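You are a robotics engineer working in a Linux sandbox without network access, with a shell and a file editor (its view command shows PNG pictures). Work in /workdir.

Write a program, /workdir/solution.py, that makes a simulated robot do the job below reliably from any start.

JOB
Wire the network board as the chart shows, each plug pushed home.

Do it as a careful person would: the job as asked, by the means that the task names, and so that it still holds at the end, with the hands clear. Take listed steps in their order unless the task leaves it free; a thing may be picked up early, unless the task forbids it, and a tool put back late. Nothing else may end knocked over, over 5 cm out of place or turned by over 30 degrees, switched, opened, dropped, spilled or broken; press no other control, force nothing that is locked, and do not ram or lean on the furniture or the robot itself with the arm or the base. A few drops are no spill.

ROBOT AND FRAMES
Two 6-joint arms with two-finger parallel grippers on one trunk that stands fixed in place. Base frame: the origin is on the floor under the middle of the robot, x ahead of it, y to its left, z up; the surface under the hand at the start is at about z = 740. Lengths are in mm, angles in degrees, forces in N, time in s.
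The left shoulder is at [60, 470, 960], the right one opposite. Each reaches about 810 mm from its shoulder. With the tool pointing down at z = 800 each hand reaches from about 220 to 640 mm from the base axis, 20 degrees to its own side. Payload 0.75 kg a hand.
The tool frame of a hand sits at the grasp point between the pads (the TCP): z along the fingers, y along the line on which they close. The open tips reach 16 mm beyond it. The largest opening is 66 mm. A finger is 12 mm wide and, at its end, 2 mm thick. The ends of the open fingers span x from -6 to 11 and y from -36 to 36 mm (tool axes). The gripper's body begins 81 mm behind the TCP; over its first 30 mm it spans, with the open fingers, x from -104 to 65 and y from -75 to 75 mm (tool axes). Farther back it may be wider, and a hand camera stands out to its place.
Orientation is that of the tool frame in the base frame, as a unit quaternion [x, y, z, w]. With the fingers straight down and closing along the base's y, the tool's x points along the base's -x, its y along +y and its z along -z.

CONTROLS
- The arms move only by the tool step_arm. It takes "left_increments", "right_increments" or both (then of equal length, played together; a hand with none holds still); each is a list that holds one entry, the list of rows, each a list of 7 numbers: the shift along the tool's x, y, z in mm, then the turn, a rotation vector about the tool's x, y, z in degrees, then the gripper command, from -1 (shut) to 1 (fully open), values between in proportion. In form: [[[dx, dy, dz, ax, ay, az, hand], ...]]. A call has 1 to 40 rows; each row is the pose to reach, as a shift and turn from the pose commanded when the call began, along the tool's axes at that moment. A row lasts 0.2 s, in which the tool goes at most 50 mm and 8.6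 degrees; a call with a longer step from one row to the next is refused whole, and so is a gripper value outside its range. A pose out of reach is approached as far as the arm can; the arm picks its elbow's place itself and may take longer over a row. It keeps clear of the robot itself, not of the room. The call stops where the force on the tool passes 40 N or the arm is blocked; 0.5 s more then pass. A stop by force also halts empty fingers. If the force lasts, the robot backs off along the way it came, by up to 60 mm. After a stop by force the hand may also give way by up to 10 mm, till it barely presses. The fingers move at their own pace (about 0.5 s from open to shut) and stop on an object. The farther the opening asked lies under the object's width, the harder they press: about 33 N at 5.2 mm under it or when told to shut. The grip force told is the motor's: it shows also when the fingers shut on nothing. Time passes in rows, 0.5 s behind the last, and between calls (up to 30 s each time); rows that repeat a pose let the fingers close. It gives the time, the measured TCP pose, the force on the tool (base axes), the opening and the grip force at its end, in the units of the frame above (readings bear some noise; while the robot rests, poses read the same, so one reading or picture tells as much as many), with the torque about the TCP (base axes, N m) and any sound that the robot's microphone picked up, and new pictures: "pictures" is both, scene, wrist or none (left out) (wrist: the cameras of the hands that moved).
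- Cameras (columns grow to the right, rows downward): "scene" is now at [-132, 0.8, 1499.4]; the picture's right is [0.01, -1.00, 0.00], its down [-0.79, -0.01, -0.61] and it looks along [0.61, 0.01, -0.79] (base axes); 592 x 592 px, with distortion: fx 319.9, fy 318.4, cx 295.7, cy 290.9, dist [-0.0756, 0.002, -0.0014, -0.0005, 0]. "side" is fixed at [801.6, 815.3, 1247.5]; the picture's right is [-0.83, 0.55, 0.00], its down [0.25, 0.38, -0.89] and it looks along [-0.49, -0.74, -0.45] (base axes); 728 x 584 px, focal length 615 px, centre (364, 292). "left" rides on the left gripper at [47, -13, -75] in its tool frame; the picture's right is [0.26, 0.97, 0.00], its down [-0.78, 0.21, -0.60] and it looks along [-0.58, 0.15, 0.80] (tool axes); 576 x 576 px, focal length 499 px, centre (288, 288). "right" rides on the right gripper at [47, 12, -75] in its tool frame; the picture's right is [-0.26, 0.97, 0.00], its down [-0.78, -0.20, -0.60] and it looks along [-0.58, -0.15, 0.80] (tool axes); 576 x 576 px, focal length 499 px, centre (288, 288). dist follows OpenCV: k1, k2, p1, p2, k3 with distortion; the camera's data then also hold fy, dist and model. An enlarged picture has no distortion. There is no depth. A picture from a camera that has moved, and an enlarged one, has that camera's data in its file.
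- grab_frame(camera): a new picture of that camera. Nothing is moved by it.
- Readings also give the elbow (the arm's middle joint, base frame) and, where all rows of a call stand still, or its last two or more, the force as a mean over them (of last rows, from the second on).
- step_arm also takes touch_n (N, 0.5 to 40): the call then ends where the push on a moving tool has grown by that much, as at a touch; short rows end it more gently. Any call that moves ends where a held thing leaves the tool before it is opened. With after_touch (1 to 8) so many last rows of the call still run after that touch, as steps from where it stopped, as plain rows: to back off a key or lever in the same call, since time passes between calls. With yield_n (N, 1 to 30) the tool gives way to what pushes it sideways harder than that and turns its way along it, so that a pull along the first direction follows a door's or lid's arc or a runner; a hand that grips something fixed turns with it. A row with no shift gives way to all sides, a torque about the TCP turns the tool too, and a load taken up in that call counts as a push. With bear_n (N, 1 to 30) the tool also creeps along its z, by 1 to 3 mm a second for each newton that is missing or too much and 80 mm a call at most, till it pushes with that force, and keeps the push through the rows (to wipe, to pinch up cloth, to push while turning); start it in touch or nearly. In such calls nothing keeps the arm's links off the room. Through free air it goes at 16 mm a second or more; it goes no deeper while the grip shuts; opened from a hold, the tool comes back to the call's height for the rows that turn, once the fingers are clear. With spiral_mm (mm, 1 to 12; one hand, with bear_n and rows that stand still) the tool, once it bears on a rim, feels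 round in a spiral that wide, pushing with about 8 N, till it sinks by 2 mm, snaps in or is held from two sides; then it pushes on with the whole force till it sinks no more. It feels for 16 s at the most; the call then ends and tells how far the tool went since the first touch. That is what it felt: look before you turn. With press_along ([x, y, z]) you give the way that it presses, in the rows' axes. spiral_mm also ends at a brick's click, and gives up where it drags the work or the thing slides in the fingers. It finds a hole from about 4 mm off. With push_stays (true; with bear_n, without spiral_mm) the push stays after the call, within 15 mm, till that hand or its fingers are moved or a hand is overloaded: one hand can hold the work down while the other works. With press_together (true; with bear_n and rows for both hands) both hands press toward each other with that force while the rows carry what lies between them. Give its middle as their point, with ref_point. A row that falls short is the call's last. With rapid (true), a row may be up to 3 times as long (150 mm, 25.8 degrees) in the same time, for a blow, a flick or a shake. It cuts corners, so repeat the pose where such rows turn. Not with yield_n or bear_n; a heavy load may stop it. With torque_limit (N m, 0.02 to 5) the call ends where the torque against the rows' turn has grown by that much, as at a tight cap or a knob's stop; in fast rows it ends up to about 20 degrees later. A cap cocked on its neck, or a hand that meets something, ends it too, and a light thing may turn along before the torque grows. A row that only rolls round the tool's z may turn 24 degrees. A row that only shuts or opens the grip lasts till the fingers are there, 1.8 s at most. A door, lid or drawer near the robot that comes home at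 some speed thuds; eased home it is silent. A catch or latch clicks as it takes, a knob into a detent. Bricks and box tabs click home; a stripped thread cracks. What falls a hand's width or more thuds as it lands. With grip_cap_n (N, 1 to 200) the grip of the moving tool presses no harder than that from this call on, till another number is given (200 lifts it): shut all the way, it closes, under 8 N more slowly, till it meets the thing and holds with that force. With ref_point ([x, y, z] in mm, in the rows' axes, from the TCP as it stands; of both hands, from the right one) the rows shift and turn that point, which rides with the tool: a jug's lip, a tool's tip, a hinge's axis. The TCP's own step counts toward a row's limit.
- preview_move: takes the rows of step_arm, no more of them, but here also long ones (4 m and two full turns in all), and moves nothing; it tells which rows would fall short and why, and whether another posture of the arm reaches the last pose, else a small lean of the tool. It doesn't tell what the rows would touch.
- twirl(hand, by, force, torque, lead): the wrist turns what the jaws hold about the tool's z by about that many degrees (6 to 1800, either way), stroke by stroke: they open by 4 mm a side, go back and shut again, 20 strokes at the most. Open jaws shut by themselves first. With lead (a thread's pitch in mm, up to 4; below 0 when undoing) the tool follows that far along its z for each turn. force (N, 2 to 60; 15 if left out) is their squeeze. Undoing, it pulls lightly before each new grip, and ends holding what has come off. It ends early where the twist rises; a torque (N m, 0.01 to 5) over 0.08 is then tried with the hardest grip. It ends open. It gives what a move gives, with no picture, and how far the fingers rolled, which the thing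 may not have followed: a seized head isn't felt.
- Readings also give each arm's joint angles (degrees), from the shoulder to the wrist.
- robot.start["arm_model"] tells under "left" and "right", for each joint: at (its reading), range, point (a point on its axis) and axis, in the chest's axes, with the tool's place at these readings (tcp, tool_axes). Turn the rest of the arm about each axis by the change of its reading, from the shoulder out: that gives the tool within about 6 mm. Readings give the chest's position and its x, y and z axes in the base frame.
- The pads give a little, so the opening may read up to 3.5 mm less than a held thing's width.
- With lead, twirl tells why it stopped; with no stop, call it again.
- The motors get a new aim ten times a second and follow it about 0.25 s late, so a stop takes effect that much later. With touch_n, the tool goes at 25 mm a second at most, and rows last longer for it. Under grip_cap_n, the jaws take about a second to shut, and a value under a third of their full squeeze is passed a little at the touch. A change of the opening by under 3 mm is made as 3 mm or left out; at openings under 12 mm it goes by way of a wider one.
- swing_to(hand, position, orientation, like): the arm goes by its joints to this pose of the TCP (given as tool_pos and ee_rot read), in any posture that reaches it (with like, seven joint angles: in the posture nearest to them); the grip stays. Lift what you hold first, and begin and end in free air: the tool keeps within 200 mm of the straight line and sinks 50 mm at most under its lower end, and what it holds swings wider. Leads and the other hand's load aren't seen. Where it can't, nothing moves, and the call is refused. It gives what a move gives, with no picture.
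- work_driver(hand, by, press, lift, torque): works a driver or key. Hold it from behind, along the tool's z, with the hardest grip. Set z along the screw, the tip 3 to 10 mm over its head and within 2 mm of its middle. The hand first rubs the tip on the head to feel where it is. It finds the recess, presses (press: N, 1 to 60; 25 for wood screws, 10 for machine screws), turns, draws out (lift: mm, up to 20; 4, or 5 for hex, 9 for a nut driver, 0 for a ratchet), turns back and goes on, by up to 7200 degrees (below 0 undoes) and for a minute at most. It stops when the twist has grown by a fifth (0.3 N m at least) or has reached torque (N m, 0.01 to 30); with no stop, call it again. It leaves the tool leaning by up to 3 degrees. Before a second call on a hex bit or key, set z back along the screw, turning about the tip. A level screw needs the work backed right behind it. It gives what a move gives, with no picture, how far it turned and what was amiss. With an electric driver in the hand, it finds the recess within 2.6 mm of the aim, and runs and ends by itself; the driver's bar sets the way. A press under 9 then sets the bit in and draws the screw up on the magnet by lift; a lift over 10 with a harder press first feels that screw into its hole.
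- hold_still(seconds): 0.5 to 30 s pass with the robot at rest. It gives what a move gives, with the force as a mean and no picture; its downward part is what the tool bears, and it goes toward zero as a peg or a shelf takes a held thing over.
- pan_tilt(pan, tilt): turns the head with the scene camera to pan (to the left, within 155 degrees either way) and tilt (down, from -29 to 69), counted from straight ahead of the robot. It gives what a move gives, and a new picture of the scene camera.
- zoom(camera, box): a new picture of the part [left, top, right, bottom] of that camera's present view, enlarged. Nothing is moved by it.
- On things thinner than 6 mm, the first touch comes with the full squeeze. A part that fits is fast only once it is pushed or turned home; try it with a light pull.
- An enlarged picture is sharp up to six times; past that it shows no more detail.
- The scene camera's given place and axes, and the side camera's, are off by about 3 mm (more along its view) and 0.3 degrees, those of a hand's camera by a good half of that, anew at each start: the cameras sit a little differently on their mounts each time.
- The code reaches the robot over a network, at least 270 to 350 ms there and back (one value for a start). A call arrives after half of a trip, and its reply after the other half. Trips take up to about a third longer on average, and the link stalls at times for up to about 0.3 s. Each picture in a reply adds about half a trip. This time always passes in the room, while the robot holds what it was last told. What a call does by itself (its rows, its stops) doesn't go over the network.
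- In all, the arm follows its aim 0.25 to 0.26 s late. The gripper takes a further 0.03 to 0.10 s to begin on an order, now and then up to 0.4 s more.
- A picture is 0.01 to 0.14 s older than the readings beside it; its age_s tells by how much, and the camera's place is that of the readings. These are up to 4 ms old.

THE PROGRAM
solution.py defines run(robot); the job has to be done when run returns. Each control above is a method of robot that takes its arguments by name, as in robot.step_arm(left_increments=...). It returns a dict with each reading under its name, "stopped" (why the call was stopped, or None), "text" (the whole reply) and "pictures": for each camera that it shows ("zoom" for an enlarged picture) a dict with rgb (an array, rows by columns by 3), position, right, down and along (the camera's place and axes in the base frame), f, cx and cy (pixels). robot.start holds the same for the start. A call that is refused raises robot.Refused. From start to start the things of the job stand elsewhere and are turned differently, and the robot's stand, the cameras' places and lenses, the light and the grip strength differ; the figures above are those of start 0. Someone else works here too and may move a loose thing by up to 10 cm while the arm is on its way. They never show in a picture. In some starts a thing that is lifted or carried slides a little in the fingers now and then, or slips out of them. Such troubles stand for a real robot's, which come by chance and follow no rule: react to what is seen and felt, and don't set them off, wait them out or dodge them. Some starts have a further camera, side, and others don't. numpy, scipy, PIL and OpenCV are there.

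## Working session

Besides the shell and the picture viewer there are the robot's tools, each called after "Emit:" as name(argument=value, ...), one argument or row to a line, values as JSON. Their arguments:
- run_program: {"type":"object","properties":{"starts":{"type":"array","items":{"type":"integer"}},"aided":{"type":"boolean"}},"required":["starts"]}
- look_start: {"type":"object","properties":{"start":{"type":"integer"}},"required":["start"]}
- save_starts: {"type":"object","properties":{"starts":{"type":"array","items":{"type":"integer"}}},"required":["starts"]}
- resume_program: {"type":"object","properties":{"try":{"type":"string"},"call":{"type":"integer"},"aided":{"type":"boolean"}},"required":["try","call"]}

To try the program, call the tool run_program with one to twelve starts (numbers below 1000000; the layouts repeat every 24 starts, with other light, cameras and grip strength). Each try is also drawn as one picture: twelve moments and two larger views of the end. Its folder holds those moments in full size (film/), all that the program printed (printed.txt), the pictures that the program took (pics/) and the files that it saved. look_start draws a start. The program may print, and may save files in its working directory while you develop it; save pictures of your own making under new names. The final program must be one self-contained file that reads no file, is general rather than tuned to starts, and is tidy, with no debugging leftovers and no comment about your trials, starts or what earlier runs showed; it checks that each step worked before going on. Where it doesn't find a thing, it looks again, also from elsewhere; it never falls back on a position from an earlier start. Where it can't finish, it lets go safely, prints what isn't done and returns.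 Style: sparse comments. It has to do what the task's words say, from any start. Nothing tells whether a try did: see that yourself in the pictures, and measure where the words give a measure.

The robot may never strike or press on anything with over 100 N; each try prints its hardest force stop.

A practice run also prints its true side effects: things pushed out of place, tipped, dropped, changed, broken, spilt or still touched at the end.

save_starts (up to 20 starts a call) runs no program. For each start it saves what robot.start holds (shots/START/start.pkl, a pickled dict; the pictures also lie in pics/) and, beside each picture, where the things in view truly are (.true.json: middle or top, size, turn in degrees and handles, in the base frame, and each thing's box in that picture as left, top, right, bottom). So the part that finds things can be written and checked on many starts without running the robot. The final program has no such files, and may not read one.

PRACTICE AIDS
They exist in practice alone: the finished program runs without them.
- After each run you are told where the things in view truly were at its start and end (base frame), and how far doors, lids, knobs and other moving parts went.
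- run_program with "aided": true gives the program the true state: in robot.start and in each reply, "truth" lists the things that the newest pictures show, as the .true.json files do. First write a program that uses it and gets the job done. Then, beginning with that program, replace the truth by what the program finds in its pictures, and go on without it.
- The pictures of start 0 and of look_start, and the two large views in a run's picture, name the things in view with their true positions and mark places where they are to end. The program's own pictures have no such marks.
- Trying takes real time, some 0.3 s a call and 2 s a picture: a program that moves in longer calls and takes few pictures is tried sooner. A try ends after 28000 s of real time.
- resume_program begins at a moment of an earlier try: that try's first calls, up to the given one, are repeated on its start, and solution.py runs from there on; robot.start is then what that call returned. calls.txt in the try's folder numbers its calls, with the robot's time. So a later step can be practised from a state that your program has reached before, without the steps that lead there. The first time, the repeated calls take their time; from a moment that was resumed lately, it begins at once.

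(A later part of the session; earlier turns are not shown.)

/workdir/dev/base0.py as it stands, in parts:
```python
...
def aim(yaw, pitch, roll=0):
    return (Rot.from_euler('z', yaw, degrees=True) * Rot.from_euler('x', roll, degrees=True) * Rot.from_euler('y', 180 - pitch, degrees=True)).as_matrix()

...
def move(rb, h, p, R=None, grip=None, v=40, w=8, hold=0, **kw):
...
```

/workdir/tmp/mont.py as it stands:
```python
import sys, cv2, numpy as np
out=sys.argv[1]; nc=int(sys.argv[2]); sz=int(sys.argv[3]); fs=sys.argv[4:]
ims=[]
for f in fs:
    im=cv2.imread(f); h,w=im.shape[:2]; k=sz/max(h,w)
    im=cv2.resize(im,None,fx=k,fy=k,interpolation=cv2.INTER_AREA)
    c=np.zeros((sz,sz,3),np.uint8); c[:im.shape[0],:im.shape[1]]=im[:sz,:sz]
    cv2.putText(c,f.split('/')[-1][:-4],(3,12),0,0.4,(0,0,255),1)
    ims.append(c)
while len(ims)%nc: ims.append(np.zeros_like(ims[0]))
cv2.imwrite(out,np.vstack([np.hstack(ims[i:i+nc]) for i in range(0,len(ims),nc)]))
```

```bash
cd /workdir; ls runs/004_start0; head -68 runs/004_start0/printed.txt | cut -c1-175 | sed -n '1,20p;36,68p'; cd runs/004_start0/pics; python3 /workdir/tmp/mont.py /workdir/tmp/m.png 3 480 003_left.png 005_left.png 007_left.png 011_left.png 014_left.png 017_left.png 022_right.png 025_right.png 031_right.png
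```

```text
calls.txt
film
film.png
log.pkl
pics
printed.txt
solution.py
1  2.1 [329.9, -298.1, 952.0] [0.001, 0.967, 0.006, 0.256] F [2.8, 3.3, 0.4] op 65.9 0.1 [44.8, -15.9, 0.0, 133.5, -29.4, 43.9, 63.0]
2  3.7 [381.8, 340.7, 904.3] [-0.006, 0.965, -0.001, 0.261] F [0.2, 1.8, 2.0] op 65.9 0.1 [30.3, -7.0, 0.0, 135.8, -32.3, 28.4, 56.5]
3 [420, 340, 830] 5.2 [417.3, 340.1, 826.2] [0.008, 0.967, 0.003, 0.255] F [-2.9, 1.1, 2.1] op 65.9 0.0 [26.7, 10.8, 0.0, 133.5, -55.7, 15.5, 77.3]
4 [450, 340, 800] 6.7 [448.2, 337.3, 801.5] [-0.001, 0.966, -0.001, 0.259] F [-3.7, 0.4, 1.5] op 65.9 0.2 [24.7, 18.7, 0.0, 127.9, -64.8, 13.3, 86.0]
5 [450, 300, 800] 7.9 [451.4, 303.0, 799.7] [-0.003, 0.966, -0.001, 0.259] F [-3.4, 2.2, 1.2] op 65.9 0.1 [29.8, 21.1, 0.0, 123.9, -60.0, 16.5, 85.6]
6 [450, 250, 800] 9.2 [452.6, 250.2, 799.6] [0.0, 0.966, 0.002, 0.26] F [-3.4, 2.9, 0.3] op 65.9 0.1 [37.1, 24.8, 0.0, 116.7, -53.4, 22.4, 84.3]
7 [450, 200, 800] 10.7 [448.7, 201.7, 802.3] [0.001, 0.965, -0.001, 0.261] F [-3.8, 3.0, 1.8] op 65.9 0.2 [42.9, 27.8, 0.0, 110.1, -48.2, 27.2, 83.5]
8 [450, 150, 800] 12.1 [449.0, 150.1, 798.9] [0.0, 0.966, 0.002, 0.258] F [-4.0, 3.8, 1.3] op 65.9 0.0 [47.9, 33.2, 0.0, 100.2, -42.7, 33.3, 81.5]
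9 [450, 100, 800] 13.4 [452.8, 100.3, 799.6] [0.0, 0.966, 0.003, 0.258] F [-3.3, 5.6, 0.6] op 65.9 0.0 [51.7, 39.0, 0.0, 88.6, -38.2, 39.6, 78.8]
10 [420, 50, 820] 14.8 [420.4, 49.6, 818.8] [0.005, 0.966, 0.0, 0.26] F [-3.1, 5.0, 2.1] op 65.9 0.0 [58.3, 40.3, 0.0, 81.6, -35.6, 47.0, 79.9]
11 [350, 150, 900] 16.6 [349.2, 147.8, 895.4] [0.165, 0.952, -0.045, 0.255] F [2.5, -3.5, -1.7] op 65.9 0.0 [55.9, 9.2, 0.0, 117.1, -32.7, 33.0, 60.7]
12 [400, 200, 950] 18.4 [393.7, 202.5, 951.2] [0.0, 0.996, -0.003, 0.086] F [-4.3, 3.3, -1.1] op 65.9 0.1 [41.7, 11.1, 0.0, 97.3, -7.0, 64.2, 44.3]
13 [400, 300, 850] 20.8 [406.3, 293.4, 853.8] [0.252, 0.931, -0.072, 0.253] F [0.5, -1.7, 2.7] op 65.9 0.1 [25.6, 6.0, 0.0, 132.9, 14.3, 11.1, -18.0]
14  25.1 [430.6, 382.1, 807.2] [-0.681, 0.684, 0.189, 0.181] F [-2.7, 2.0, 1.4] op 65.9 0.1 [26.8, 30.3, 0.0, 104.0, -29.6, 64.3, 133.9]
15  26.5 [430.7, 381.6, 806.6] [-0.682, 0.684, 0.187, 0.179] F [-1.6, 1.0, 1.1] op 43.0 0.1 [26.8, 30.3, 0.0, 104.0, -29.4, 64.1, 133.9]
16  27.9 [430.3, 382.1, 806.6] [-0.682, 0.683, 0.189, 0.18] F [-4.1, 1.9, 1.1] op 23.0 0.1 [26.8, 30.3, 0.0, 104.0, -29.4, 64.3, 134.1]
17  29.3 [430.8, 381.8, 806.4] [-0.683, 0.683, 0.187, 0.18] F [-2.9, 0.4, 1.4] op 0.0 25.6 [26.8, 30.3, 0.0, 103.9, -29.4, 64.1, 134.1]
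18  30.9 [431.2, 381.6, 806.2] [0.683, -0.683, -0.186, -0.18] F [-1.6, 0.2, 0.9] op 65.9 0.1 [26.8, 30.4, 0.0, 103.9, -29.4, 64.0, 134.2]
19  34.3 [331.5, 399.3, 952.7] [-0.002, 0.965, 0.004, 0.262] F [3.0, -2.9, 0.1] op 65.9 0.1 [23.0, -27.6, 0.0, 142.9, -19.4, 38.1, 35.7]
20 [420, -250, 830] 35.9 [416.1, -250.4, 831.0] [0.0, 0.966, 0.002, 0.258] F [-3.0, -2.0, 1.4] op 65.9 0.1 [40.4, 16.2, 0.0, 122.9, -49.0, 25.1, 82.6]
36  63.6 [448.9, -151.4, 810.2] [-0.002, 0.967, -0.004, 0.254] F [-4.0, -4.6, 1.5] op 65.7 0.1 [47.7, 31.7, 0.0, 100.0, -40.3, 34.6, 78.3]
37 [0. 1. 0.] 64.7 [449.8, -150.4, 809.7] [-0.002, 0.967, -0.004, 0.255] F [-4.5, -5.0, 1.5] op 65.7 0.2 [47.8, 32.0, 0.0, 99.6, -40.3, 34.8, 78.4]
38 [0. 1. 0.] 65.7 [449.9, -150.2, 809.8] [-0.002, 0.967, -0.004, 0.255] F [-4.0, -5.0, 2.6] op 65.7 0.1 [47.8, 32.0, 0.0, 99.6, -40.3, 34.8, 78.4]
39 [0. 1. 0.] 66.7 [449.7, -149.9, 809.9] [-0.002, 0.967, -0.005, 0.255] F [-3.5, -4.5, 1.9] op 65.7 0.1 [47.8, 32.0, 0.0, 99.5, -40.3, 34.9, 78.4]
40 [0. 1. 0.] 67.8 [449.1, -148.7, 808.8] [-0.002, 0.967, -0.005, 0.254] F [-3.6, -4.9, 2.1] op 65.7 0.0 [48.0, 32.3, 0.0, 99.3, -40.3, 35.0, 78.5]
41 [0. 1. 0.] 68.8 [449.7, -147.4, 808.6] [-0.001, 0.967, -0.005, 0.255] F [-4.0, -5.0, 1.5] op 65.7 0.0 [48.0, 32.5, 0.0, 99.0, -40.2, 35.1, 78.5]
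42 [0. 1. 0.] 69.8 [449.2, -145.4, 809.3] [0.0, 0.967, -0.005, 0.255] F [-3.4, -4.8, 1.8] op 65.7 0.0 [48.3, 32.6, 0.0, 98.6, -40.0, 35.5, 78.5]
43 [ 0. -1.  0.] 70.8 [449.3, -145.2, 809.4] [0.0, 0.967, -0.005, 0.255] F [-4.1, -3.6, 1.0] op 65.7 0.1 [48.3, 32.6, 0.0, 98.6, -40.0, 35.5, 78.5]
44 [ 0. -1.  0.] 71.8 [449.6, -144.7, 809.4] [0.0, 0.967, -0.004, 0.255] F [-2.8, -2.8, 1.3] op 65.7 0.1 [48.3, 32.6, 0.0, 98.6, -40.0, 35.4, 78.5]
45 [ 0. -1.  0.] 73.1 [449.8, -143.7, 809.7] [-0.001, 0.967, -0.002, 0.255] F [0.4, -0.4, 2.1] op 65.7 0.1 [48.3, 32.6, 0.0, 98.6, -40.1, 35.1, 78.7]
46 [ 0. -1.  0.] 74.1 [450.2, -143.2, 809.9] [-0.001, 0.966, -0.001, 0.257] F [1.9, 2.7, 1.2] op 65.7 0.0 [48.3, 32.6, 0.0, 98.6, -40.3, 34.9, 78.9]
47 [ 0. -1.  0.] 75.1 [449.7, -144.0, 808.9] [-0.003, 0.967, -0.001, 0.256] F [2.1, 2.9, -0.4] op 65.7 0.0 [48.3, 32.6, 0.0, 98.8, -40.4, 34.7, 78.9]
48 [ 0. -1.  0.] 76.2 [449.5, -144.2, 808.5] [-0.003, 0.967, -0.001, 0.256] F [2.3, 2.0, 0.4] op 65.7 0.0 [48.3, 32.6, 0.0, 98.9, -40.5, 34.7, 78.9]
49 [ 0. -1.  0.] 77.2 [448.5, -145.3, 807.2] [-0.004, 0.967, -0.002, 0.255] F [3.0, 4.4, -1.2] op 65.7 0.1 [48.3, 32.6, 0.0, 99.2, -40.5, 34.6, 78.9]
50 [ 0. -1.  0.] 78.2 [448.8, -145.7, 807.2] [-0.004, 0.967, -0.001, 0.255] F [1.8, 3.6, -0.5] op 65.7 0.0 [48.2, 32.6, 0.0, 99.2, -40.6, 34.5, 79.0]
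51 [ 0. -1.  0.] 79.2 [447.7, -147.5, 805.3] [-0.005, 0.967, -0.003, 0.254] F [2.9, 4.2, 0.0] op 65.7 0.0 [48.2, 32.6, 0.0, 99.6, -40.7, 34.4, 79.0]
52 [ 0. -1.  0.] 80.2 [447.1, -148.4, 804.7] [-0.005, 0.967, -0.004, 0.254] F [4.0, 5.0, -1.5] op 65.7 0.1 [48.1, 32.6, 0.0, 99.7, -40.7, 34.3, 79.0]
53 [0. 0. 1.] 81.3 [447.2, -148.8, 804.6] [-0.004, 0.967, -0.004, 0.253] F [1.8, 3.7, -2.3] op 65.7 0.1 [48.1, 32.5, 0.0, 99.8, -40.7, 34.3, 79.0]
54 [0. 0. 1.] 82.3 [447.5, -149.4, 804.6] [-0.003, 0.967, -0.004, 0.253] F [3.1, 4.1, -3.3] op 65.7 0.0 [48.0, 32.5, 0.0, 99.8, -40.6, 34.4, 79.0]
55 [0. 0. 1.] 83.3 [447.2, -149.9, 804.5] [-0.002, 0.968, -0.006, 0.252] F [3.2, 3.9, -2.9] op 65.7 0.0 [48.0, 32.5, 0.0, 99.8, -40.4, 34.5, 78.8]
56 [0. 0. 1.] 84.4 [446.8, -150.3, 804.5] [-0.002, 0.968, -0.006, 0.251] F [1.6, 2.6, -4.1] op 65.7 0.1 [48.0, 32.5, 0.0, 99.8, -40.3, 34.7, 78.7]
57 [0. 0. 1.] 85.4 [447.0, -150.0, 806.1] [-0.002, 0.968, -0.006, 0.252] F [1.8, 3.9, -3.5] op 65.7 0.0 [48.0, 32.3, 0.0, 99.8, -40.2, 34.7, 78.6]
58 [0. 0. 1.] 86.4 [446.7, -150.3, 806.2] [-0.002, 0.968, -0.006, 0.251] F [2.8, 2.9, -3.1] op 65.7 0.1 [48.0, 32.2, 0.0, 99.8, -40.1, 34.8, 78.5]
59 [ 0.  0. -1.] 87.4 [446.8, -150.4, 806.4] [-0.002, 0.968, -0.006, 0.251] F [1.2, 2.8, -2.8] op 65.7 0.1 [48.0, 32.2, 0.0, 99.8, -40.1, 34.8, 78.5]
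60 [ 0.  0. -1.] 88.5 [446.9, -150.3, 806.5] [-0.002, 0.968, -0.006, 0.251] F [1.1, 3.0, -2.5] op 65.7 0.0 [48.0, 32.2, 0.0, 99.8, -40.1, 34.8, 78.5]
61 [ 0.  0. -1.] 89.5 [447.4, -150.2, 806.9] [-0.003, 0.968, -0.005, 0.252] F [1.6, 3.4, -1.9] op 65.7 0.0 [47.9, 32.2, 0.0, 99.9, -40.2, 34.7, 78.5]
62 [ 0.  0. -1.] 90.5 [448.2, -149.5, 807.1] [-0.005, 0.967, -0.004, 0.254] F [1.9, 3.5, -0.7] op 65.7 0.0 [47.9, 32.2, 0.0, 99.9, -40.5, 34.4, 78.6]
63 [ 0.  0. -1.] 91.5 [448.3, -149.7, 807.2] [-0.004, 0.967, -0.004, 0.254] F [1.2, 1.7, -0.5] op 65.7 0.2 [47.9, 32.2, 0.0, 99.9, -40.6, 34.4, 78.8]
64 [ 0.  0. -1.] 92.6 [448.6, -149.5, 807.3] [-0.003, 0.967, -0.003, 0.255] F [1.7, 2.3, -0.2] op 65.7 0.1 [47.9, 32.2, 0.0, 99.9, -40.7, 34.3, 78.9]
65 [ 0.  0. -1.] 93.6 [448.5, -149.3, 807.5] [-0.003, 0.967, -0.002, 0.255] F [0.6, 0.2, 0.2] op 65.7 0.2 [47.9, 32.2, 0.0, 99.9, -40.8, 34.2, 79.1]
66 [ 0.  0. -1.] 94.6 [448.8, -149.0, 807.6] [-0.002, 0.967, -0.001, 0.256] F [-0.8, -0.2, 1.1] op 65.7 0.0 [47.9, 32.2, 0.0, 99.9, -40.9, 34.1, 79.3]
67 [ 0.  0. -1.] 95.6 [449.4, -148.5, 807.5] [-0.002, 0.966, 0.0, 0.257] F [1.4, 1.9, 1.0] op 65.7 0.0 [47.9, 32.2, 0.0, 99.9, -41.2, 33.9, 79.6]
68 [ 0.  0. -1.] 96.7 [449.5, -148.6, 807.4] [-0.002, 0.966, 0.0, 0.257] F [-1.0, 0.3, 2.0] op 65.7 0.1 [47.9, 32.2, 0.0, 100.0, -41.2, 33.8, 79.6][ WARN:0@0.058] global loadsave.cpp:275 findDecoder imread_('014_left.png'): can't open/read file: check file path/integrity
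Traceback (most recent call last):
  File "/workdir/tmp/mont.py", line 5, in <module>
    im=cv2.imread(f); h,w=im.shape[:2]; k=sz/max(h,w)
                          ^^^^^^^^
AttributeError: 'NoneType' object has no attribute 'shape'
```

View /workdir/tmp/m.png

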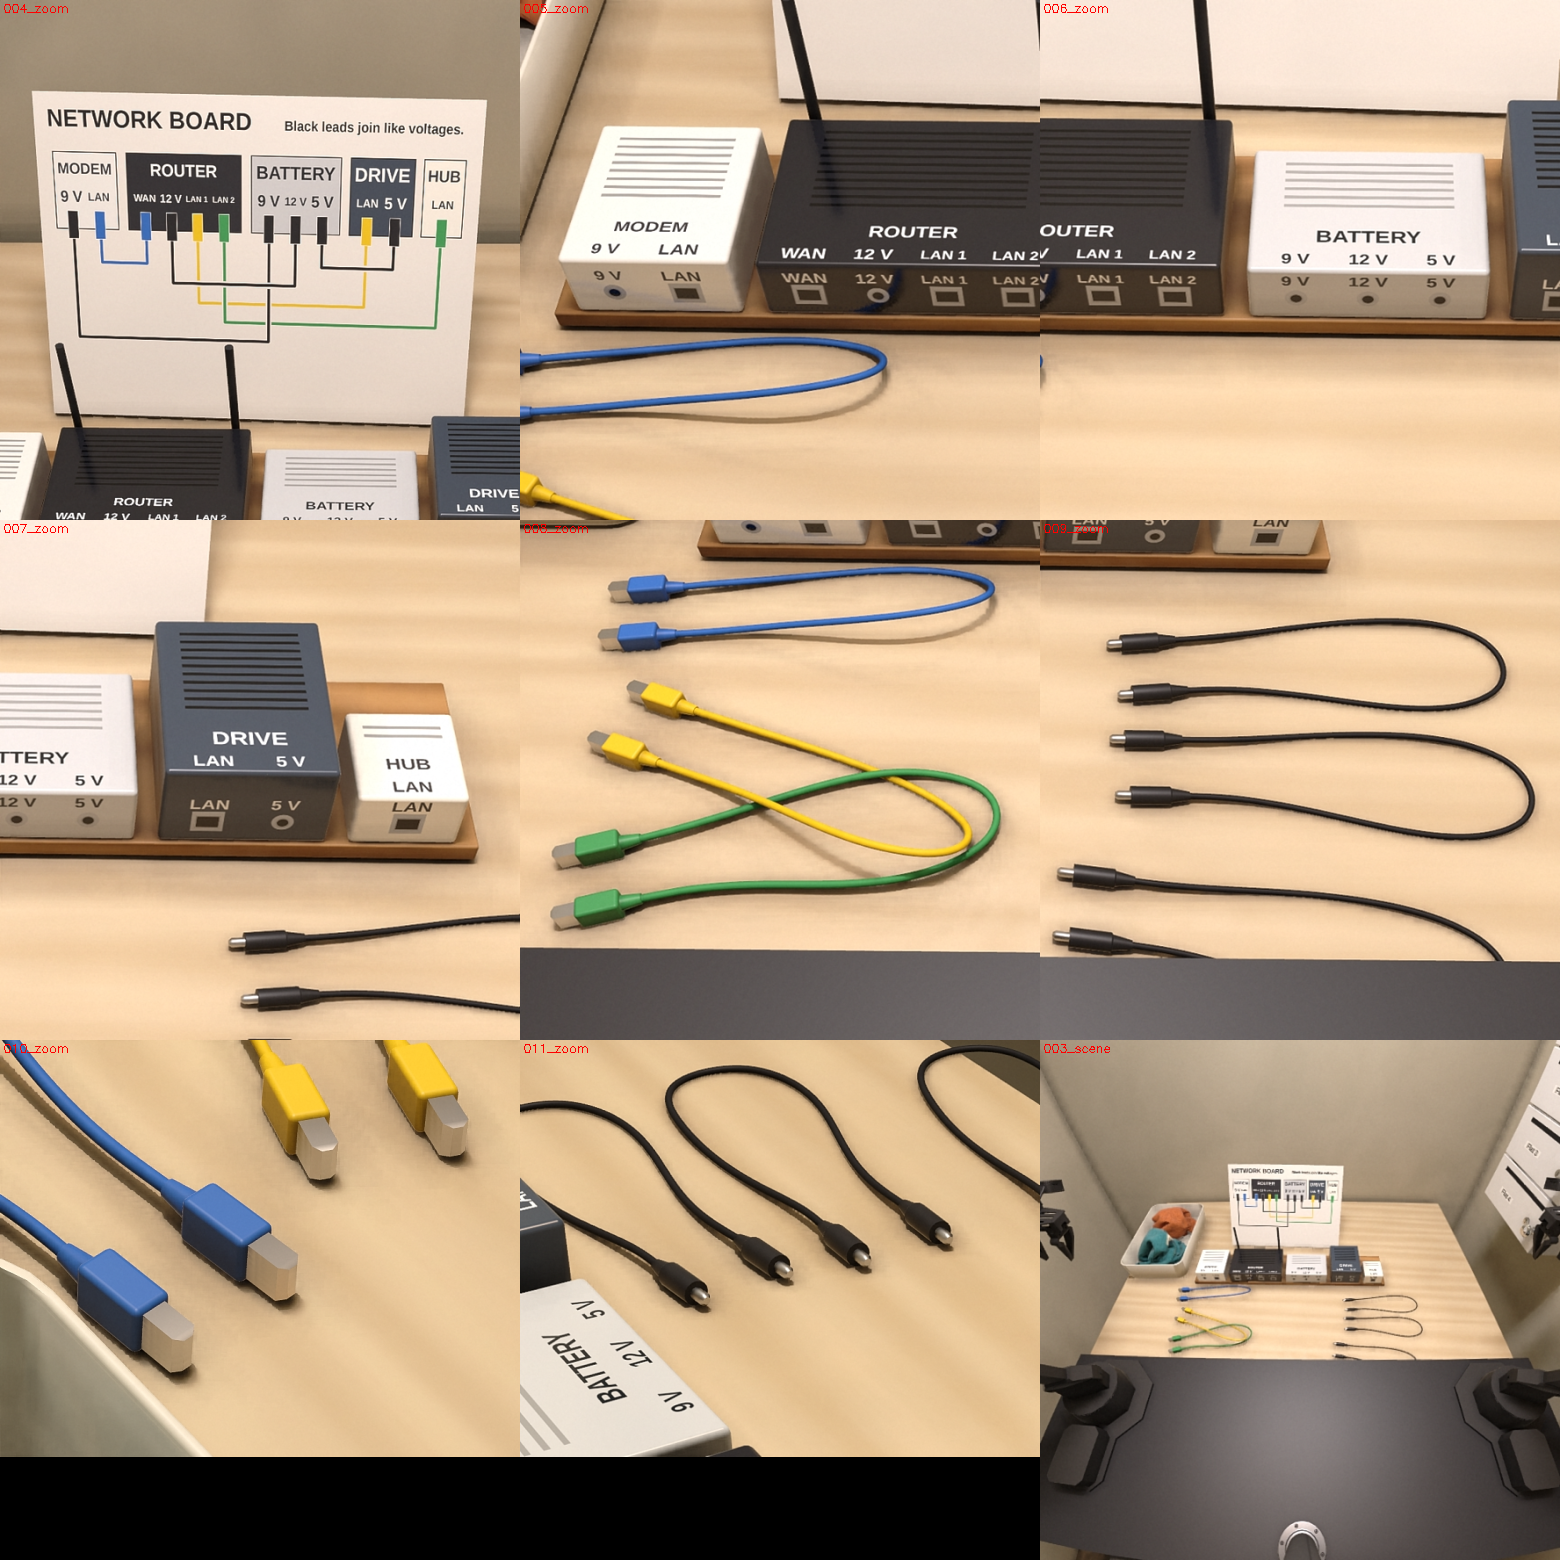

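```bash
cd /workdir; ls runs/004_start0/pics | grep png | tr '\n' ' '; rm tmp/m.png
```

```text
000_left.png 000_right.png 000_scene.png 000_side.png 003_left.png 005_left.png 006_left.png 007_left.png 008_left.png 010_left.png 011_left.png 012_left.png 013_left.png 015_left.png 016_left.png 017_left.png 019_left.png 020_left.png 021_left.png 022_left.png 025_right.png 027_right.png 028_right.png 029_right.png 030_right.png 032_right.png 033_right.png 034_right.png 035_right.png 037_right.png 038_right.png 039_right.png 041_right.png 042_right.png 043_right.png 044_right.png 
```

```bash
cd /workdir/runs/004_start0/pics; python3 /workdir/tmp/mont.py /workdir/tmp/m.png 3 440 003_left.png 006_left.png 008_left.png 013_left.png 017_left.png 021_left.png 028_right.png 032_right.png 039_right.png; head -8 ../calls.txt
```

```text
1 2.1 s step_arm
2 3.7 s step_arm
3 5.2 s step_arm
4 6.7 s step_arm
5 7.9 s step_arm
6 9.2 s step_arm
7 10.7 s step_arm
8 12.1 s step_arm
```

View /workdir/tmp/m.png

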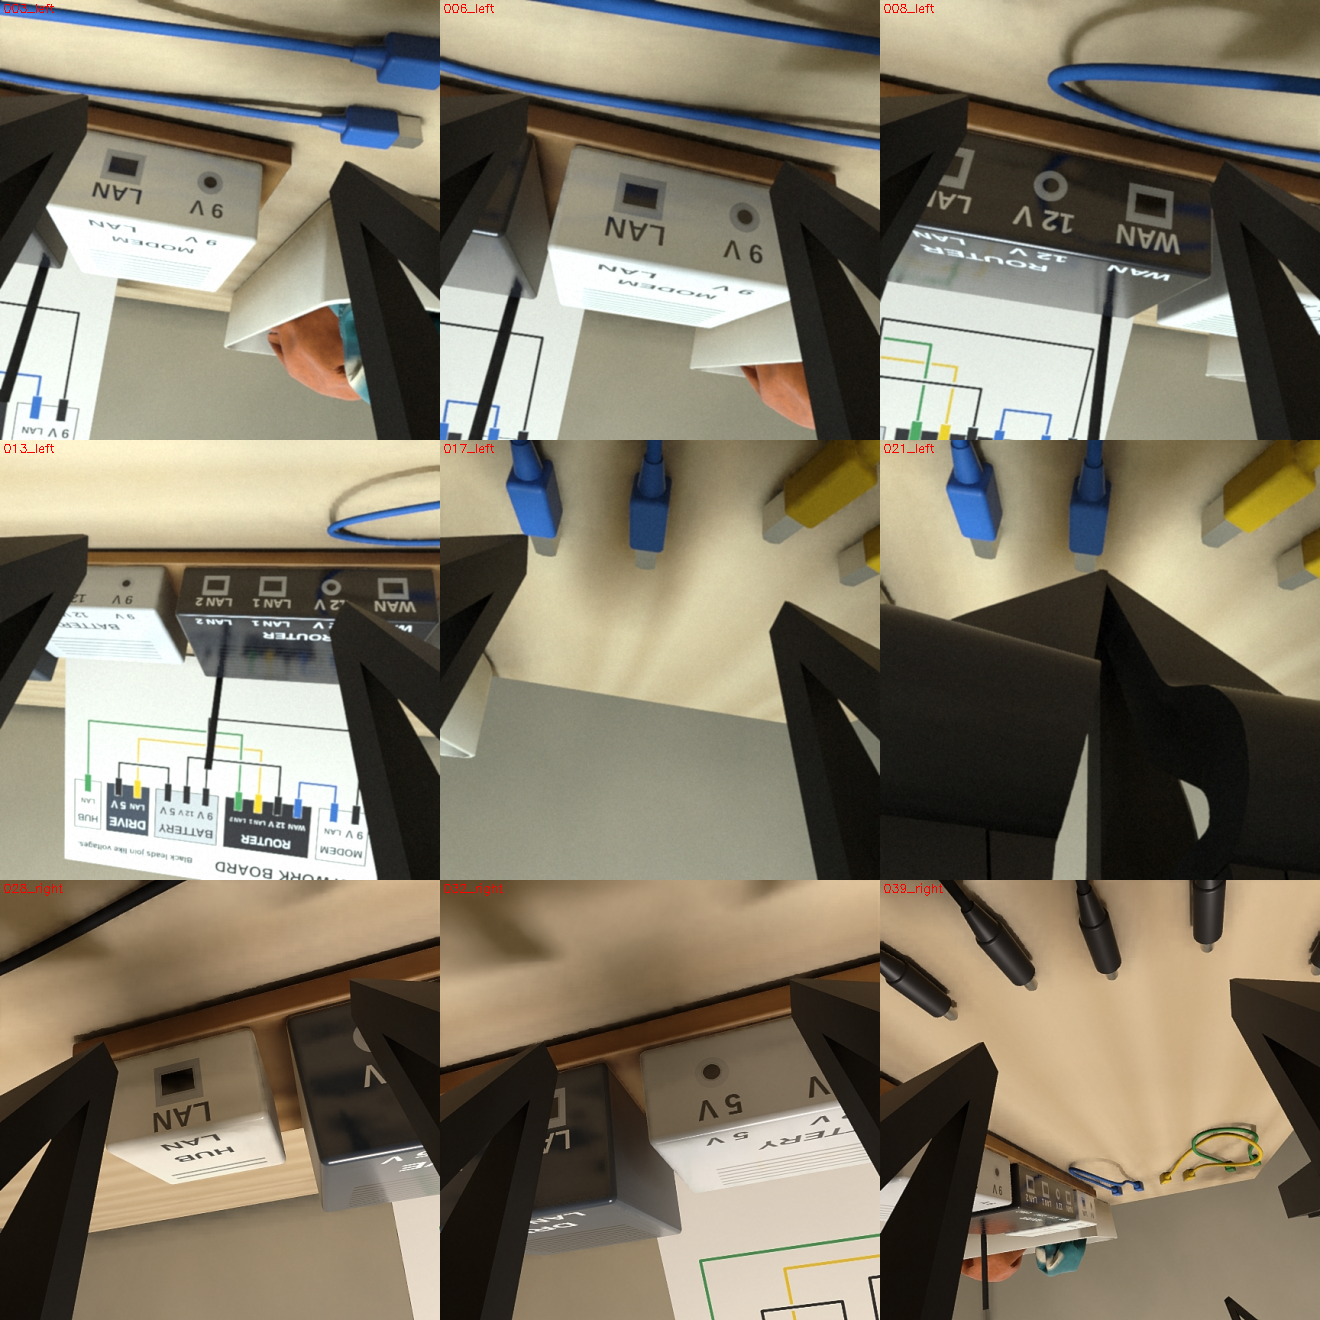

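```bash
cd /workdir
cat > dev/u.py <<'E'
import numpy as np, cv2, json, glob, pickle
from scipy.spatial.transform import Rotation as Rot
def load(f):
    d=json.load(open(f[:-4]+'.json')); d['rgb']=cv2.imread(f)[:,:,::-1].copy()
    for k in ('position','right','down','along'): d[k]=np.array(d[k],float)
    return d
def camR(d):
    R=np.array([d['right'],d['down'],d['along']]).T
    U,_,V=np.linalg.svd(R); return U@V
def proj(d,P):
    q=(P-d['position'])@camR(d)
    return np.stack([d['f']*q[...,0]/q[...,2]+d['cx'],d.get('fy',d['f'])*q[...,1]/q[...,2]+d['cy']],-1)-0.5
def samp(d,P):
    uv=proj(d,P).astype(np.float32)
    return cv2.remap(d['rgb'],uv[...,0],uv[...,1],cv2.INTER_CUBIC)
E
cat > tmp/r.py <<'E'
import sys; sys.path.insert(0,'dev')
from u import *
Rb=Rot.from_euler('z',-1,degrees=True).as_matrix(); c=np.array([573,51,740.])
out=[]
for n,v0 in ((5,345),(6,125),(7,-105)):
    d=load(f'runs/003_start0/pics/00{n}_zoom.png')
    k=6
    V,W=np.meshgrid(v0-np.arange(250*k)/k,65-np.arange(75*k)/k)
    P=np.stack([V*0-62,V,W],-1)@Rb.T+c
    im=samp(d,P)
    for v in range(-350,360,10):
        x=int((v0-v)*k); cv2.line(im,(x,440),(x,449),(255,0,0),1); cv2.putText(im,str(v),(x-12,436),0,0.35,(255,0,0))
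    for w in range(0,65,10):
        y=int((65-w)*k); cv2.line(im,(0,y),(10,y),(255,0,0),1); cv2.putText(im,str(w),(12,y+3),0,0.35,(255,0,0))
    out.append(im)
cv2.imwrite('tmp/m.png',np.vstack(out)[:,:,::-1])
E
python3 tmp/r.py
```

```text
(no output)
```

View /workdir/tmp/m.png

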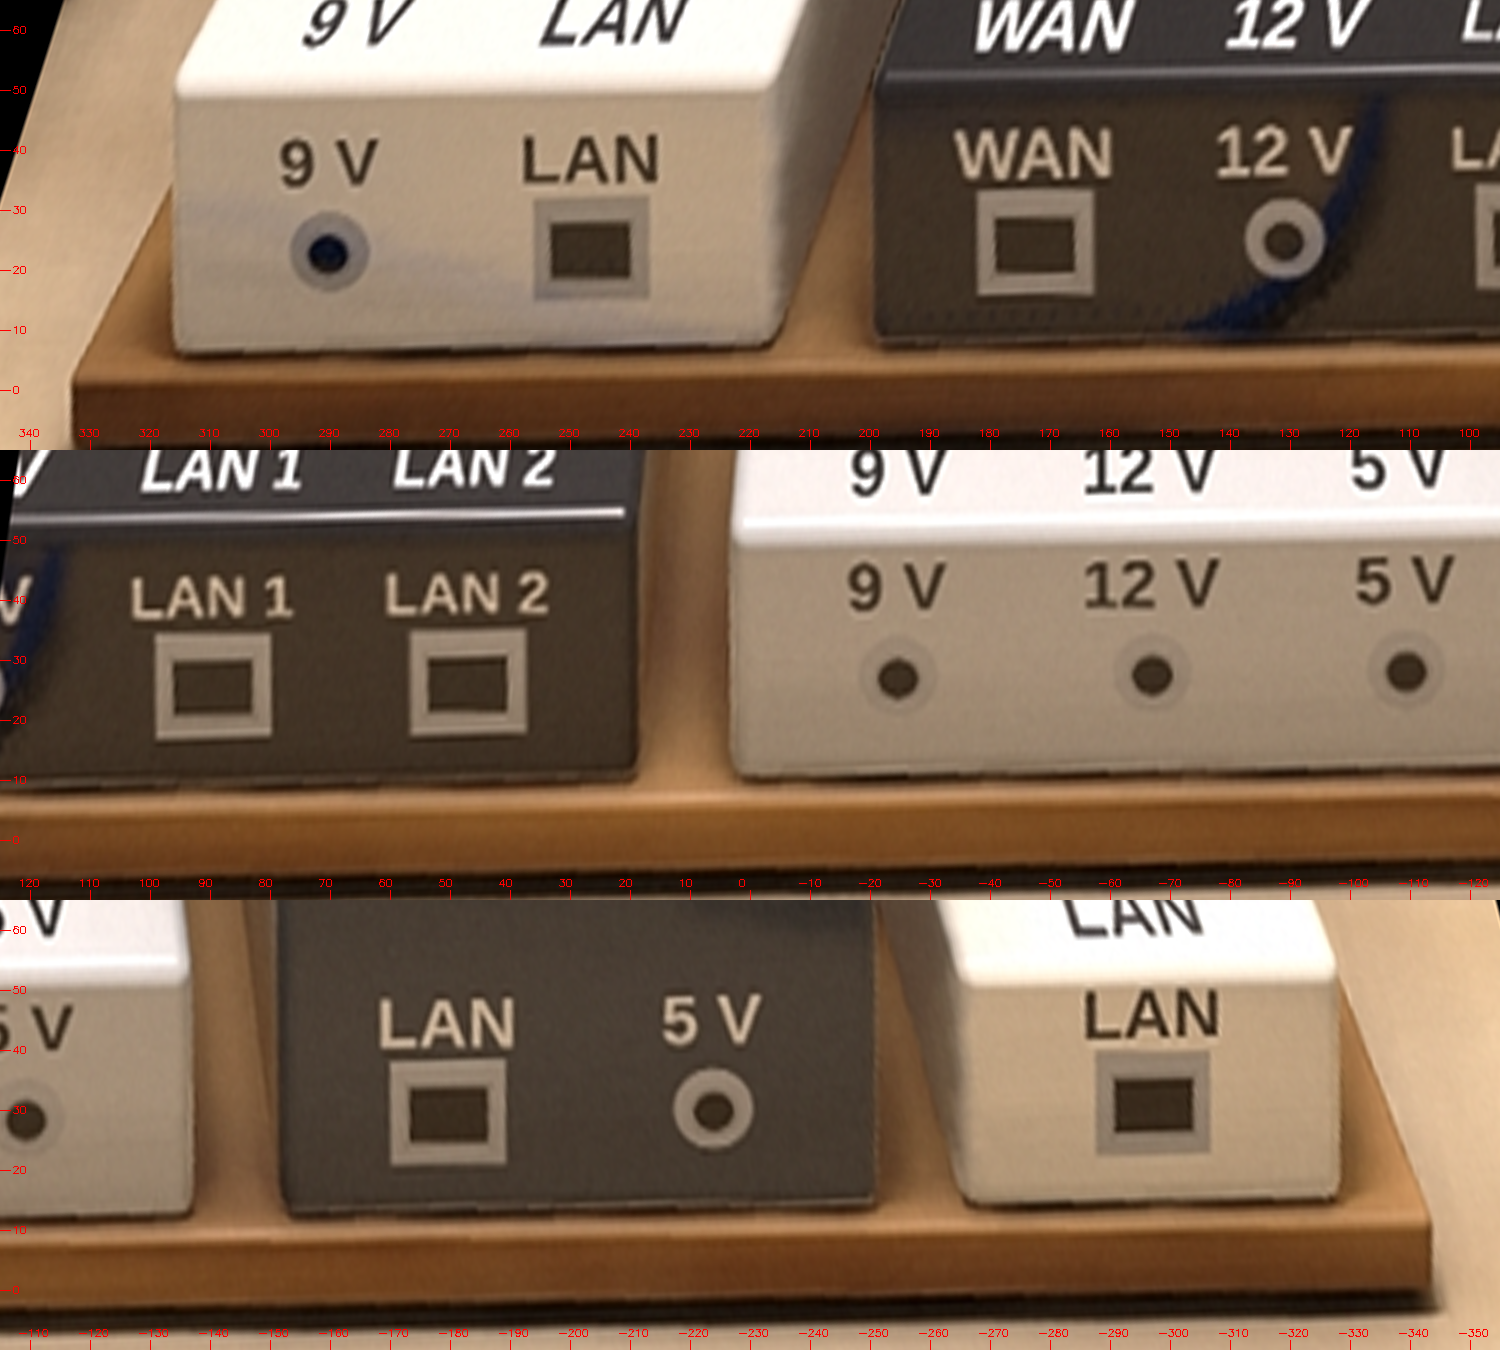

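```bash
cd /workdir
cat > dev/cal1.py <<'E'
import sys; sys.path.insert(0,'dev')
from u import *
from scipy.optimize import least_squares
from scipy.ndimage import map_coordinates
SV=[292,248,178,136,94,52,-18,-60,-102,-173,-217,-290]; LAN=[0,1,1,0,1,1,0,0,0,1,0,1]; BOX=[0,0,1,1,1,1,2,2,2,3,3,4]
par=dict(sw=31,hw=6.6,hh=4.5,fw=9.6,fh=8.5,fo=0.,hr=3.3,fr=6.5,bt=14,bb=2,**{f'u{i}':-62. for i in range(5)},**{f'v{i}':float(v) for i,v in enumerate(SV)})
def model(p):
    P=[];T=[];K=[]
    def line(a,b,n,k):
        a=np.array(a,float);b=np.array(b,float)
        for t in np.linspace(.15,.85,n) if n<10 else np.linspace(.01,.99,n): P.append(a+(b-a)*t);T.append((b-a)/np.linalg.norm(b-a));K.append(k)
    for i in range(12):
        u=p[f'u{BOX[i]}'];v=p[f'v{i}'];w=p['sw']; dark=BOX[i] in(1,3)
        if LAN[i]:
            for a,b,o,k in((p['hw'],p['hh'],0,1),(p['fw'],p['fh'],p['fo'],-1 if dark else 1)):
                c=[(u,v+a,w+b+o),(u,v-a,w+b+o),(u,v-a,w-b+o),(u,v+a,w-b+o)]
                for j in range(4): line(c[j],c[(j+1)%4],5,k)
        else:
            for r,k in((p['hr'],1),(p['fr'],-1 if dark else 1)):
                for t in np.arange(16)*np.pi/8:
                    P.append([u,v+r*np.cos(t),w+r*np.sin(t)]);T.append([0,-np.sin(t),np.cos(t)]);K.append(k)
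    line((-70,335,p['bt']),(-70,-335,p['bt']),90,2)
    line((-70,335,p['bb']),(-70,-335,p['bb']),90,3)
    line((-70,335,p['bt']),(-20,335,p['bt']),10,4);line((-20,-335,p['bt']),(-70,-335,p['bt']),10,4)
    return np.array(P),np.array(T),np.array(K)
def pr(d,R,t,P):
    q=(P-t)@R
    z=np.maximum(q[:,2],1)
    return np.stack([d['f']*q[:,0]/z+d['cx'],d['f']*q[:,1]/z+d['cy']],-1)-0.5,q[:,2]
def edges(d,R,t,M):
    P,T,K=M; uv,z=pr(d,R,t,P); tt=pr(d,R,t,P+T*.1)[0]-uv; tt/=np.linalg.norm(tt,axis=1)[:,None]+1e-9
    n=np.stack([tt[:,1],-tt[:,0]],-1)*np.sign(K)[:,None]
    return uv,n,z
def prep(d):
    g=np.log(d['rgb'].astype(np.float32).mean(2)+12); d['g']=cv2.GaussianBlur(g,(0,0),0.8)
def coarse(d,R,t,M,rng=70):
    g=cv2.GaussianBlur(d['g'],(0,0),2); gx=cv2.Sobel(g,-1,1,0)/8; gy=cv2.Sobel(g,-1,0,1)/8
    m=np.hypot(gx,gy)+.01; pad=2*rng+4; gx=np.pad(gx/m,pad); gy=np.pad(gy/m,pad); H,W=g.shape
    best=(-1,)
    for roll in np.arange(-6,6.1,1.5):
      for dz in (-8,-4,0,4,8):
        R2=R@Rot.from_euler('z',roll,degrees=True).as_matrix(); t2=t+R[:,2]*dz
        uv,n,z=edges(d,R2,t2,M); ok=(z>20)&(uv>-rng).all(1)&(uv[:,0]<W+rng)&(uv[:,1]<H+rng)
        S=0
        for (x,y),(a,b) in zip(np.round(uv[ok]).astype(int)+pad,n[ok]):
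            S=S+a*gx[y-rng:y+rng+1:2,x-rng:x+rng+1:2]+b*gy[y-rng:y+rng+1:2,x-rng:x+rng+1:2]
        j=np.unravel_index(S.argmax(),S.shape)
        if S.max()>best[0]: best=(S.max(),R2,t2,np.array([j[1],j[0]])*2-rng,ok,uv)
    _,R2,t2,sh,ok,uv=best
    ok&=(uv>0).all(1)&(uv<W).all(1)
    f=lambda x:np.r_[(pr(d,*upd(R2,t2,x),M[0][ok])[0]-uv[ok]-sh).ravel()/10,x[:3]/3,x[3:]/5]
    return upd(R2,t2,least_squares(f,np.zeros(6)).x)
def upd(R,t,x): return R@Rot.from_rotvec(x[:3],degrees=True).as_matrix(),t+x[3:]
def match(d,R,t,M,r):
    uv,n,z=edges(d,R,t,M); H,W=d['g'].shape
    ok=np.where((z>20)&(uv>3).all(1)&(uv[:,0]<W-4)&(uv[:,1]<H-4))[0]
    s=np.arange(-r-1,r+1.01,.5); q=uv[ok,None]+n[ok,None]*s[None,:,None]
    v=map_coordinates(np.exp(d['g']),[q[...,1],q[...,0]],order=3,mode='nearest'); gr=v[:,2:]-v[:,:-2]
    j=gr[:,1:-1].argmax(1)+1; i=np.arange(len(ok)); a,b,c=gr[i,j-1],gr[i,j],gr[i,j+1]
    off=s[j+1]+.5*np.clip(.5*(a-c)/np.minimum(a-2*b+c,-1e-9),-1,1)
    g=(b>2.5)&(b>=a)&(b>=c)
    return ok[g],(uv[ok]+n[ok]*off[:,None])[g],n[ok][g]
def refine(d,R,t,M,rs=(8,6,4,3,2,2)):
    for r in rs:
        i,q,n=match(d,R,t,M,r); w=np.where(M[2][i]>1,.3,1)
        f=lambda x:np.r_[((pr(d,*upd(R,t,x),M[0][i])[0]-q)*n).sum(1)*w,x[:3]/3,x[3:]/5]
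        s=least_squares(f,np.zeros(6),loss='cauchy',f_scale=r/5); R,t=upd(R,t,s.x)
    return R,t,len(i),np.median(np.abs(s.fun))
if __name__=='__main__':
    Rb=Rot.from_euler('z',-1,degrees=True).as_matrix(); c=np.array([573,51,740.])
    fs=[f'runs/003_start0/pics/00{n}_zoom.png' for n in(5,6,7)]+sorted(glob.glob('runs/004_start0/pics/*left.png'))[:12]+sorted(glob.glob('runs/004_start0/pics/*right.png'))[:12]
    M=model(par); V=[]
    for f in fs:
        d=load(f); prep(d); R0=Rb.T@camR(d); t0=Rb.T@(d['position']-c)
        R,t=coarse(d,R0,t0,M); R,t,n,e=refine(d,R,t,M)
        print(f[-13:],n,round(e,2),np.round(Rot.from_matrix(R@R0.T).as_rotvec(degrees=True),1),np.round(t-t0,1))
        V.append([d,R,t,R0,t0,f])
    keys=[k for k in par if k!='bt']
    for it in range(4):
        M=model(par); mt=[match(v[0],v[1],v[2],M,4 if it<2 else 2) for v in V]
        def fun(x):
            p=dict(par); p.update({k:par[k]+x[j] for j,k in enumerate(keys)}); key=x[:len(keys)].tobytes()
            if key not in cache: cache[key]=model(p)[0]
            P=cache[key]; out=[x[:len(keys)]/10,[(p[f'v{i}']-SV[i])*1 for i in range(12)]]
            for j,(v,(i,q,n)) in enumerate(zip(V,mt)):
                y=x[len(keys)+6*j:][:6]
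                out+= [((pr(v[0],*upd(v[1],v[2],y),P[i])[0]-q)*n).sum(1),y/30]
            return np.concatenate(out)
        cache={}
        s=least_squares(fun,np.zeros(len(keys)+6*len(V)),loss='soft_l1',f_scale=.3,max_nfev=12)
        for j,k in enumerate(keys): par[k]+=s.x[j]
        for j,v in enumerate(V): v[1],v[2]=upd(v[1],v[2],s.x[len(keys)+6*j:][:6])
        print(np.median(np.abs(s.fun)))
    print({k:round(float(v),2) for k,v in par.items()})
    M=model(par)
    for d,R,t,R0,t0,f in V:
        R,t,n,e=refine(d,R,t,M,(3,2,2))
        print(f[-13:],n,round(e,2),np.round(Rot.from_matrix(R@R0.T).as_rotvec(degrees=True),1),np.round(t-t0,1))
E
time python3 dev/cal1.py | tail -33
```

```text
038_right.png 104 0.16 [ 0.4  1.2 -1.9] [ 6.  -5.1 -2.4]
0.32870460098819515
0.24517909506546698
0.19159411231736367
0.17385595101206253
{'sw': 32.93, 'hw': 6.58, 'hh': 4.63, 'fw': 9.61, 'fh': 8.75, 'fo': 0.2, 'hr': 3.34, 'fr': 6.65, 'bt': 14.0, 'bb': 3.35, 'u0': -67.81, 'u1': -67.93, 'u2': -68.07, 'u3': -68.14, 'u4': -68.2, 'v0': 292.91, 'v1': 249.13, 'v2': 177.1, 'v3': 135.9, 'v4': 94.72, 'v5': 52.54, 'v6': -18.64, 'v7': -60.46, 'v8': -102.49, 'v9': -172.61, 'v10': -216.58, 'v11': -289.47}
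/005_zoom.png 307 0.13 [-0.2  1.3 -0.8] [12.6 17.2 18.7]
/006_zoom.png 272 0.08 [ 0.6  1.4 -0.2] [17.1  0.5 14.7]
/007_zoom.png 256 0.11 [ 0.8  1.1 -0. ] [11.4 -2.9 13.3]
/000_left.png 139 0.15 [ 1.5  1.8 -1.4] [16.8 -6.6  5.1]
/003_left.png 113 0.09 [ 0.8  0.3 -2.4] [3.3 2.7 0.7]
/005_left.png 111 0.11 [ 0.9  0.1 -2.5] [ 2.9  2.3 -0.7]
/006_left.png 108 0.14 [ 1.1  0.6 -1.8] [ 4.2 -0.4  0. ]
/007_left.png 106 0.15 [ 1.5 -0.7 -1.1] [ 0.6 -1.6 -2.4]
/008_left.png 136 0.19 [ 0.9  0.9 -2.2] [4.2 1.6 0.7]
/010_left.png 144 0.18 [ 0.6  1.  -2.4] [3.3 2.  1.2]
/011_left.png 96 0.12 [ 0.5 -5.9 -2.8] [-13.7   1.6 -10.9]
/012_left.png 113 0.18 [  1.6 -10.6  -0.7] [-28.7  -4.1 -26.2]
/013_left.png 259 0.09 [ 0.5  0.4 -2.3] [6.4 2.2 2.9]
/015_left.png 165 0.26 [ -0.4 -16.5  -3.3] [-57.1  11.2 -58. ]
/016_left.png 219 0.14 [ 1.6 -1.2 -1.2] [-1.4 -1.4  0.2]
000_right.png 125 0.25 [-0.5 -8.9 -1.5] [-45.2  11.6 -56.1]
025_right.png 80 0.07 [ 0.4  2.5 -1.9] [ 2.2 -7.3  4.9]
027_right.png 60 0.12 [ 2.3 -8.3  1.3] [-22.4 -17.7 -17. ]
028_right.png 77 0.14 [ 1.1 -9.4 -1. ] [-27.1  -4.7 -16.9]
029_right.png 97 0.09 [ 0.8 -4.8 -1.3] [-16.1  -7.2  -8.8]
030_right.png 77 0.09 [ 1.6 -4.3  0.2] [-15.3 -11.7  -7.8]
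032_right.png 83 0.1 [ 0.3 -0.9 -1.8] [-6.4 -6.1 -1.1]
033_right.png 88 0.1 [-1.1 -4.5 -3.7] [-15.9   1.3  -7.6]
034_right.png 169 0.1 [ 0.2  3.9 -1.5] [ 7.3 -6.2  9.9]
035_right.png 238 0.07 [ 0.3  3.1 -1.8] [ 7.2 -6.1  6.3]
037_right.png 165 0.08 [ 1.   2.9 -0.8] [ 4.4 -6.9  5.1]
038_right.png 147 0.09 [ 0.2  3.1 -2. ] [ 3.7 -4.   5.2]
real	0m20.645s
user	0m28.949s
sys	0m0.300s
```

```bash
cd /workdir; sed -i "s/par=dict(sw=31,hw=6.6,hh=4.5,fw=9.6,fh=8.5,fo=0.,hr=3.3,fr=6.5,bt=14,bb=2,\*\*{f'u{i}':-62./par=dict(sw=32.5,hw=6.6,hh=4.6,fw=9.6,fh=8.7,fo=0.,hr=3.3,fr=6.6,bt=14,bb=3,**{f'u{i}':-67./" dev/cal1.py
cat >> dev/cal1.py <<'E'
        k=2; im=cv2.resize(d['rgb'][:,:,::-1],None,fx=k,fy=k,interpolation=cv2.INTER_CUBIC)
        uv,n,z=edges(d,R,t,M)
        for x,y in (uv[z>20]+.5)*k-.5:
            if abs(x)<5e3 and abs(y)<5e3: cv2.circle(im,(int(x*8),int(y*8)),10,(0,0,255),-1,cv2.LINE_AA,3)
        cv2.imwrite('tmp/o_'+f.split('/')[-1],im)
    pickle.dump([(v[5],v[1],v[2]) for v in V],open('tmp/poses.pkl','wb'))
E
python3 dev/cal1.py | tail -29; python3 - <<'E'
import cv2,numpy as np
a=[cv2.imread(f'/workdir/tmp/o_{n}.png')[200:800] for n in ('010_left','033_right')]
cv2.imwrite('/workdir/tmp/m.png',np.vstack(a))
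E
```

```text
0.1592780548977883
{'sw': 32.32, 'hw': 6.58, 'hh': 4.52, 'fw': 9.59, 'fh': 8.56, 'fo': 0.22, 'hr': 3.27, 'fr': 6.54, 'bt': 14.0, 'bb': 3.54, 'u0': -67.64, 'u1': -67.73, 'u2': -67.84, 'u3': -67.95, 'u4': -67.99, 'v0': 293.72, 'v1': 250.46, 'v2': 177.65, 'v3': 136.43, 'v4': 95.28, 'v5': 53.07, 'v6': -18.21, 'v7': -60.25, 'v8': -102.35, 'v9': -172.54, 'v10': -216.64, 'v11': -289.64}
/005_zoom.png 307 0.11 [-0.1  0.3 -0.8] [-0.4 16.3  7. ]
/006_zoom.png 274 0.08 [ 0.6  0.3 -0.2] [1.8 2.3 3.8]
/007_zoom.png 256 0.1 [ 0.8  0.  -0. ] [-3.1 -2.8  2.1]
/000_left.png 154 0.13 [ 1.6 12.8 -1.8] [81.6 -6.4 42.6]
/003_left.png 112 0.1 [ 0.5 -0.9 -2.8] [ 3.5  5.6 -4.4]
/005_left.png 110 0.1 [ 0.7 -1.1 -3. ] [ 3.2  4.9 -4.9]
/006_left.png 107 0.13 [ 0.2 -1.8 -3.5] [ 1.2  5.9 -5.8]
/007_left.png 107 0.15 [ 1.5 -4.6 -1.2] [ -5.1  -0.7 -11.6]
/008_left.png 133 0.15 [ 1.  -1.2 -2. ] [ 2.   1.6 -4.7]
/010_left.png 145 0.14 [ 0.6 -1.2 -2.5] [ 1.   2.9 -4.6]
/011_left.png 112 0.1 [ 0.8 -1.3 -2.2] [ 0.2  1.9 -4.4]
/012_left.png 144 0.12 [ 0.7 -1.3 -2.2] [-0.5  1.9 -4.4]
/013_left.png 259 0.1 [ 0.5 -1.3 -2.3] [ 1.8  2.6 -4.5]
/015_left.png 240 0.13 [-0.1 -0.  -2.7] [ 5.2  7.1 -1.7]
/016_left.png 212 0.15 [ 1.7 -3.  -1.1] [-5.4 -1.1 -6. ]
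000_right.png 212 0.1 [ 0.6  2.6 -0.5] [ 4.7 -5.5  6.2]
025_right.png 80 0.06 [ 0.6  0.8 -1.7] [-0.4 -8.4 -0.6]
027_right.png 73 0.06 [ 0.5  0.4 -1.8] [-0.2 -8.1 -1.5]
028_right.png 83 0.06 [-0.3  0.6 -2.7] [ 0.8 -5.  -1.2]
029_right.png 105 0.08 [ 0.5  0.9 -1.7] [ 1.1 -7.7 -0.6]
030_right.png 97 0.13 [ 0.5  0.5 -1.4] [-0.3 -7.8 -0.9]
032_right.png 89 0.14 [-0.3  1.6 -2.6] [ 3.3 -3.6  0.5]
033_right.png 106 0.13 [ 0.3  1.4 -1.5] [ 2.3 -6.3  0.7]
034_right.png 169 0.08 [ 0.2  0.5 -1.6] [ 2.2 -5.6 -2.4]
035_right.png 239 0.08 [ 0.3  1.5 -1.8] [ 2.2 -6.1  0. ]
037_right.png 166 0.08 [ 1.   2.2 -0.8] [ 1.1 -6.9  3. ]
038_right.png 147 0.1 [ 0.4  1.5 -1.8] [ 0.9 -5.1 -0.2]
```

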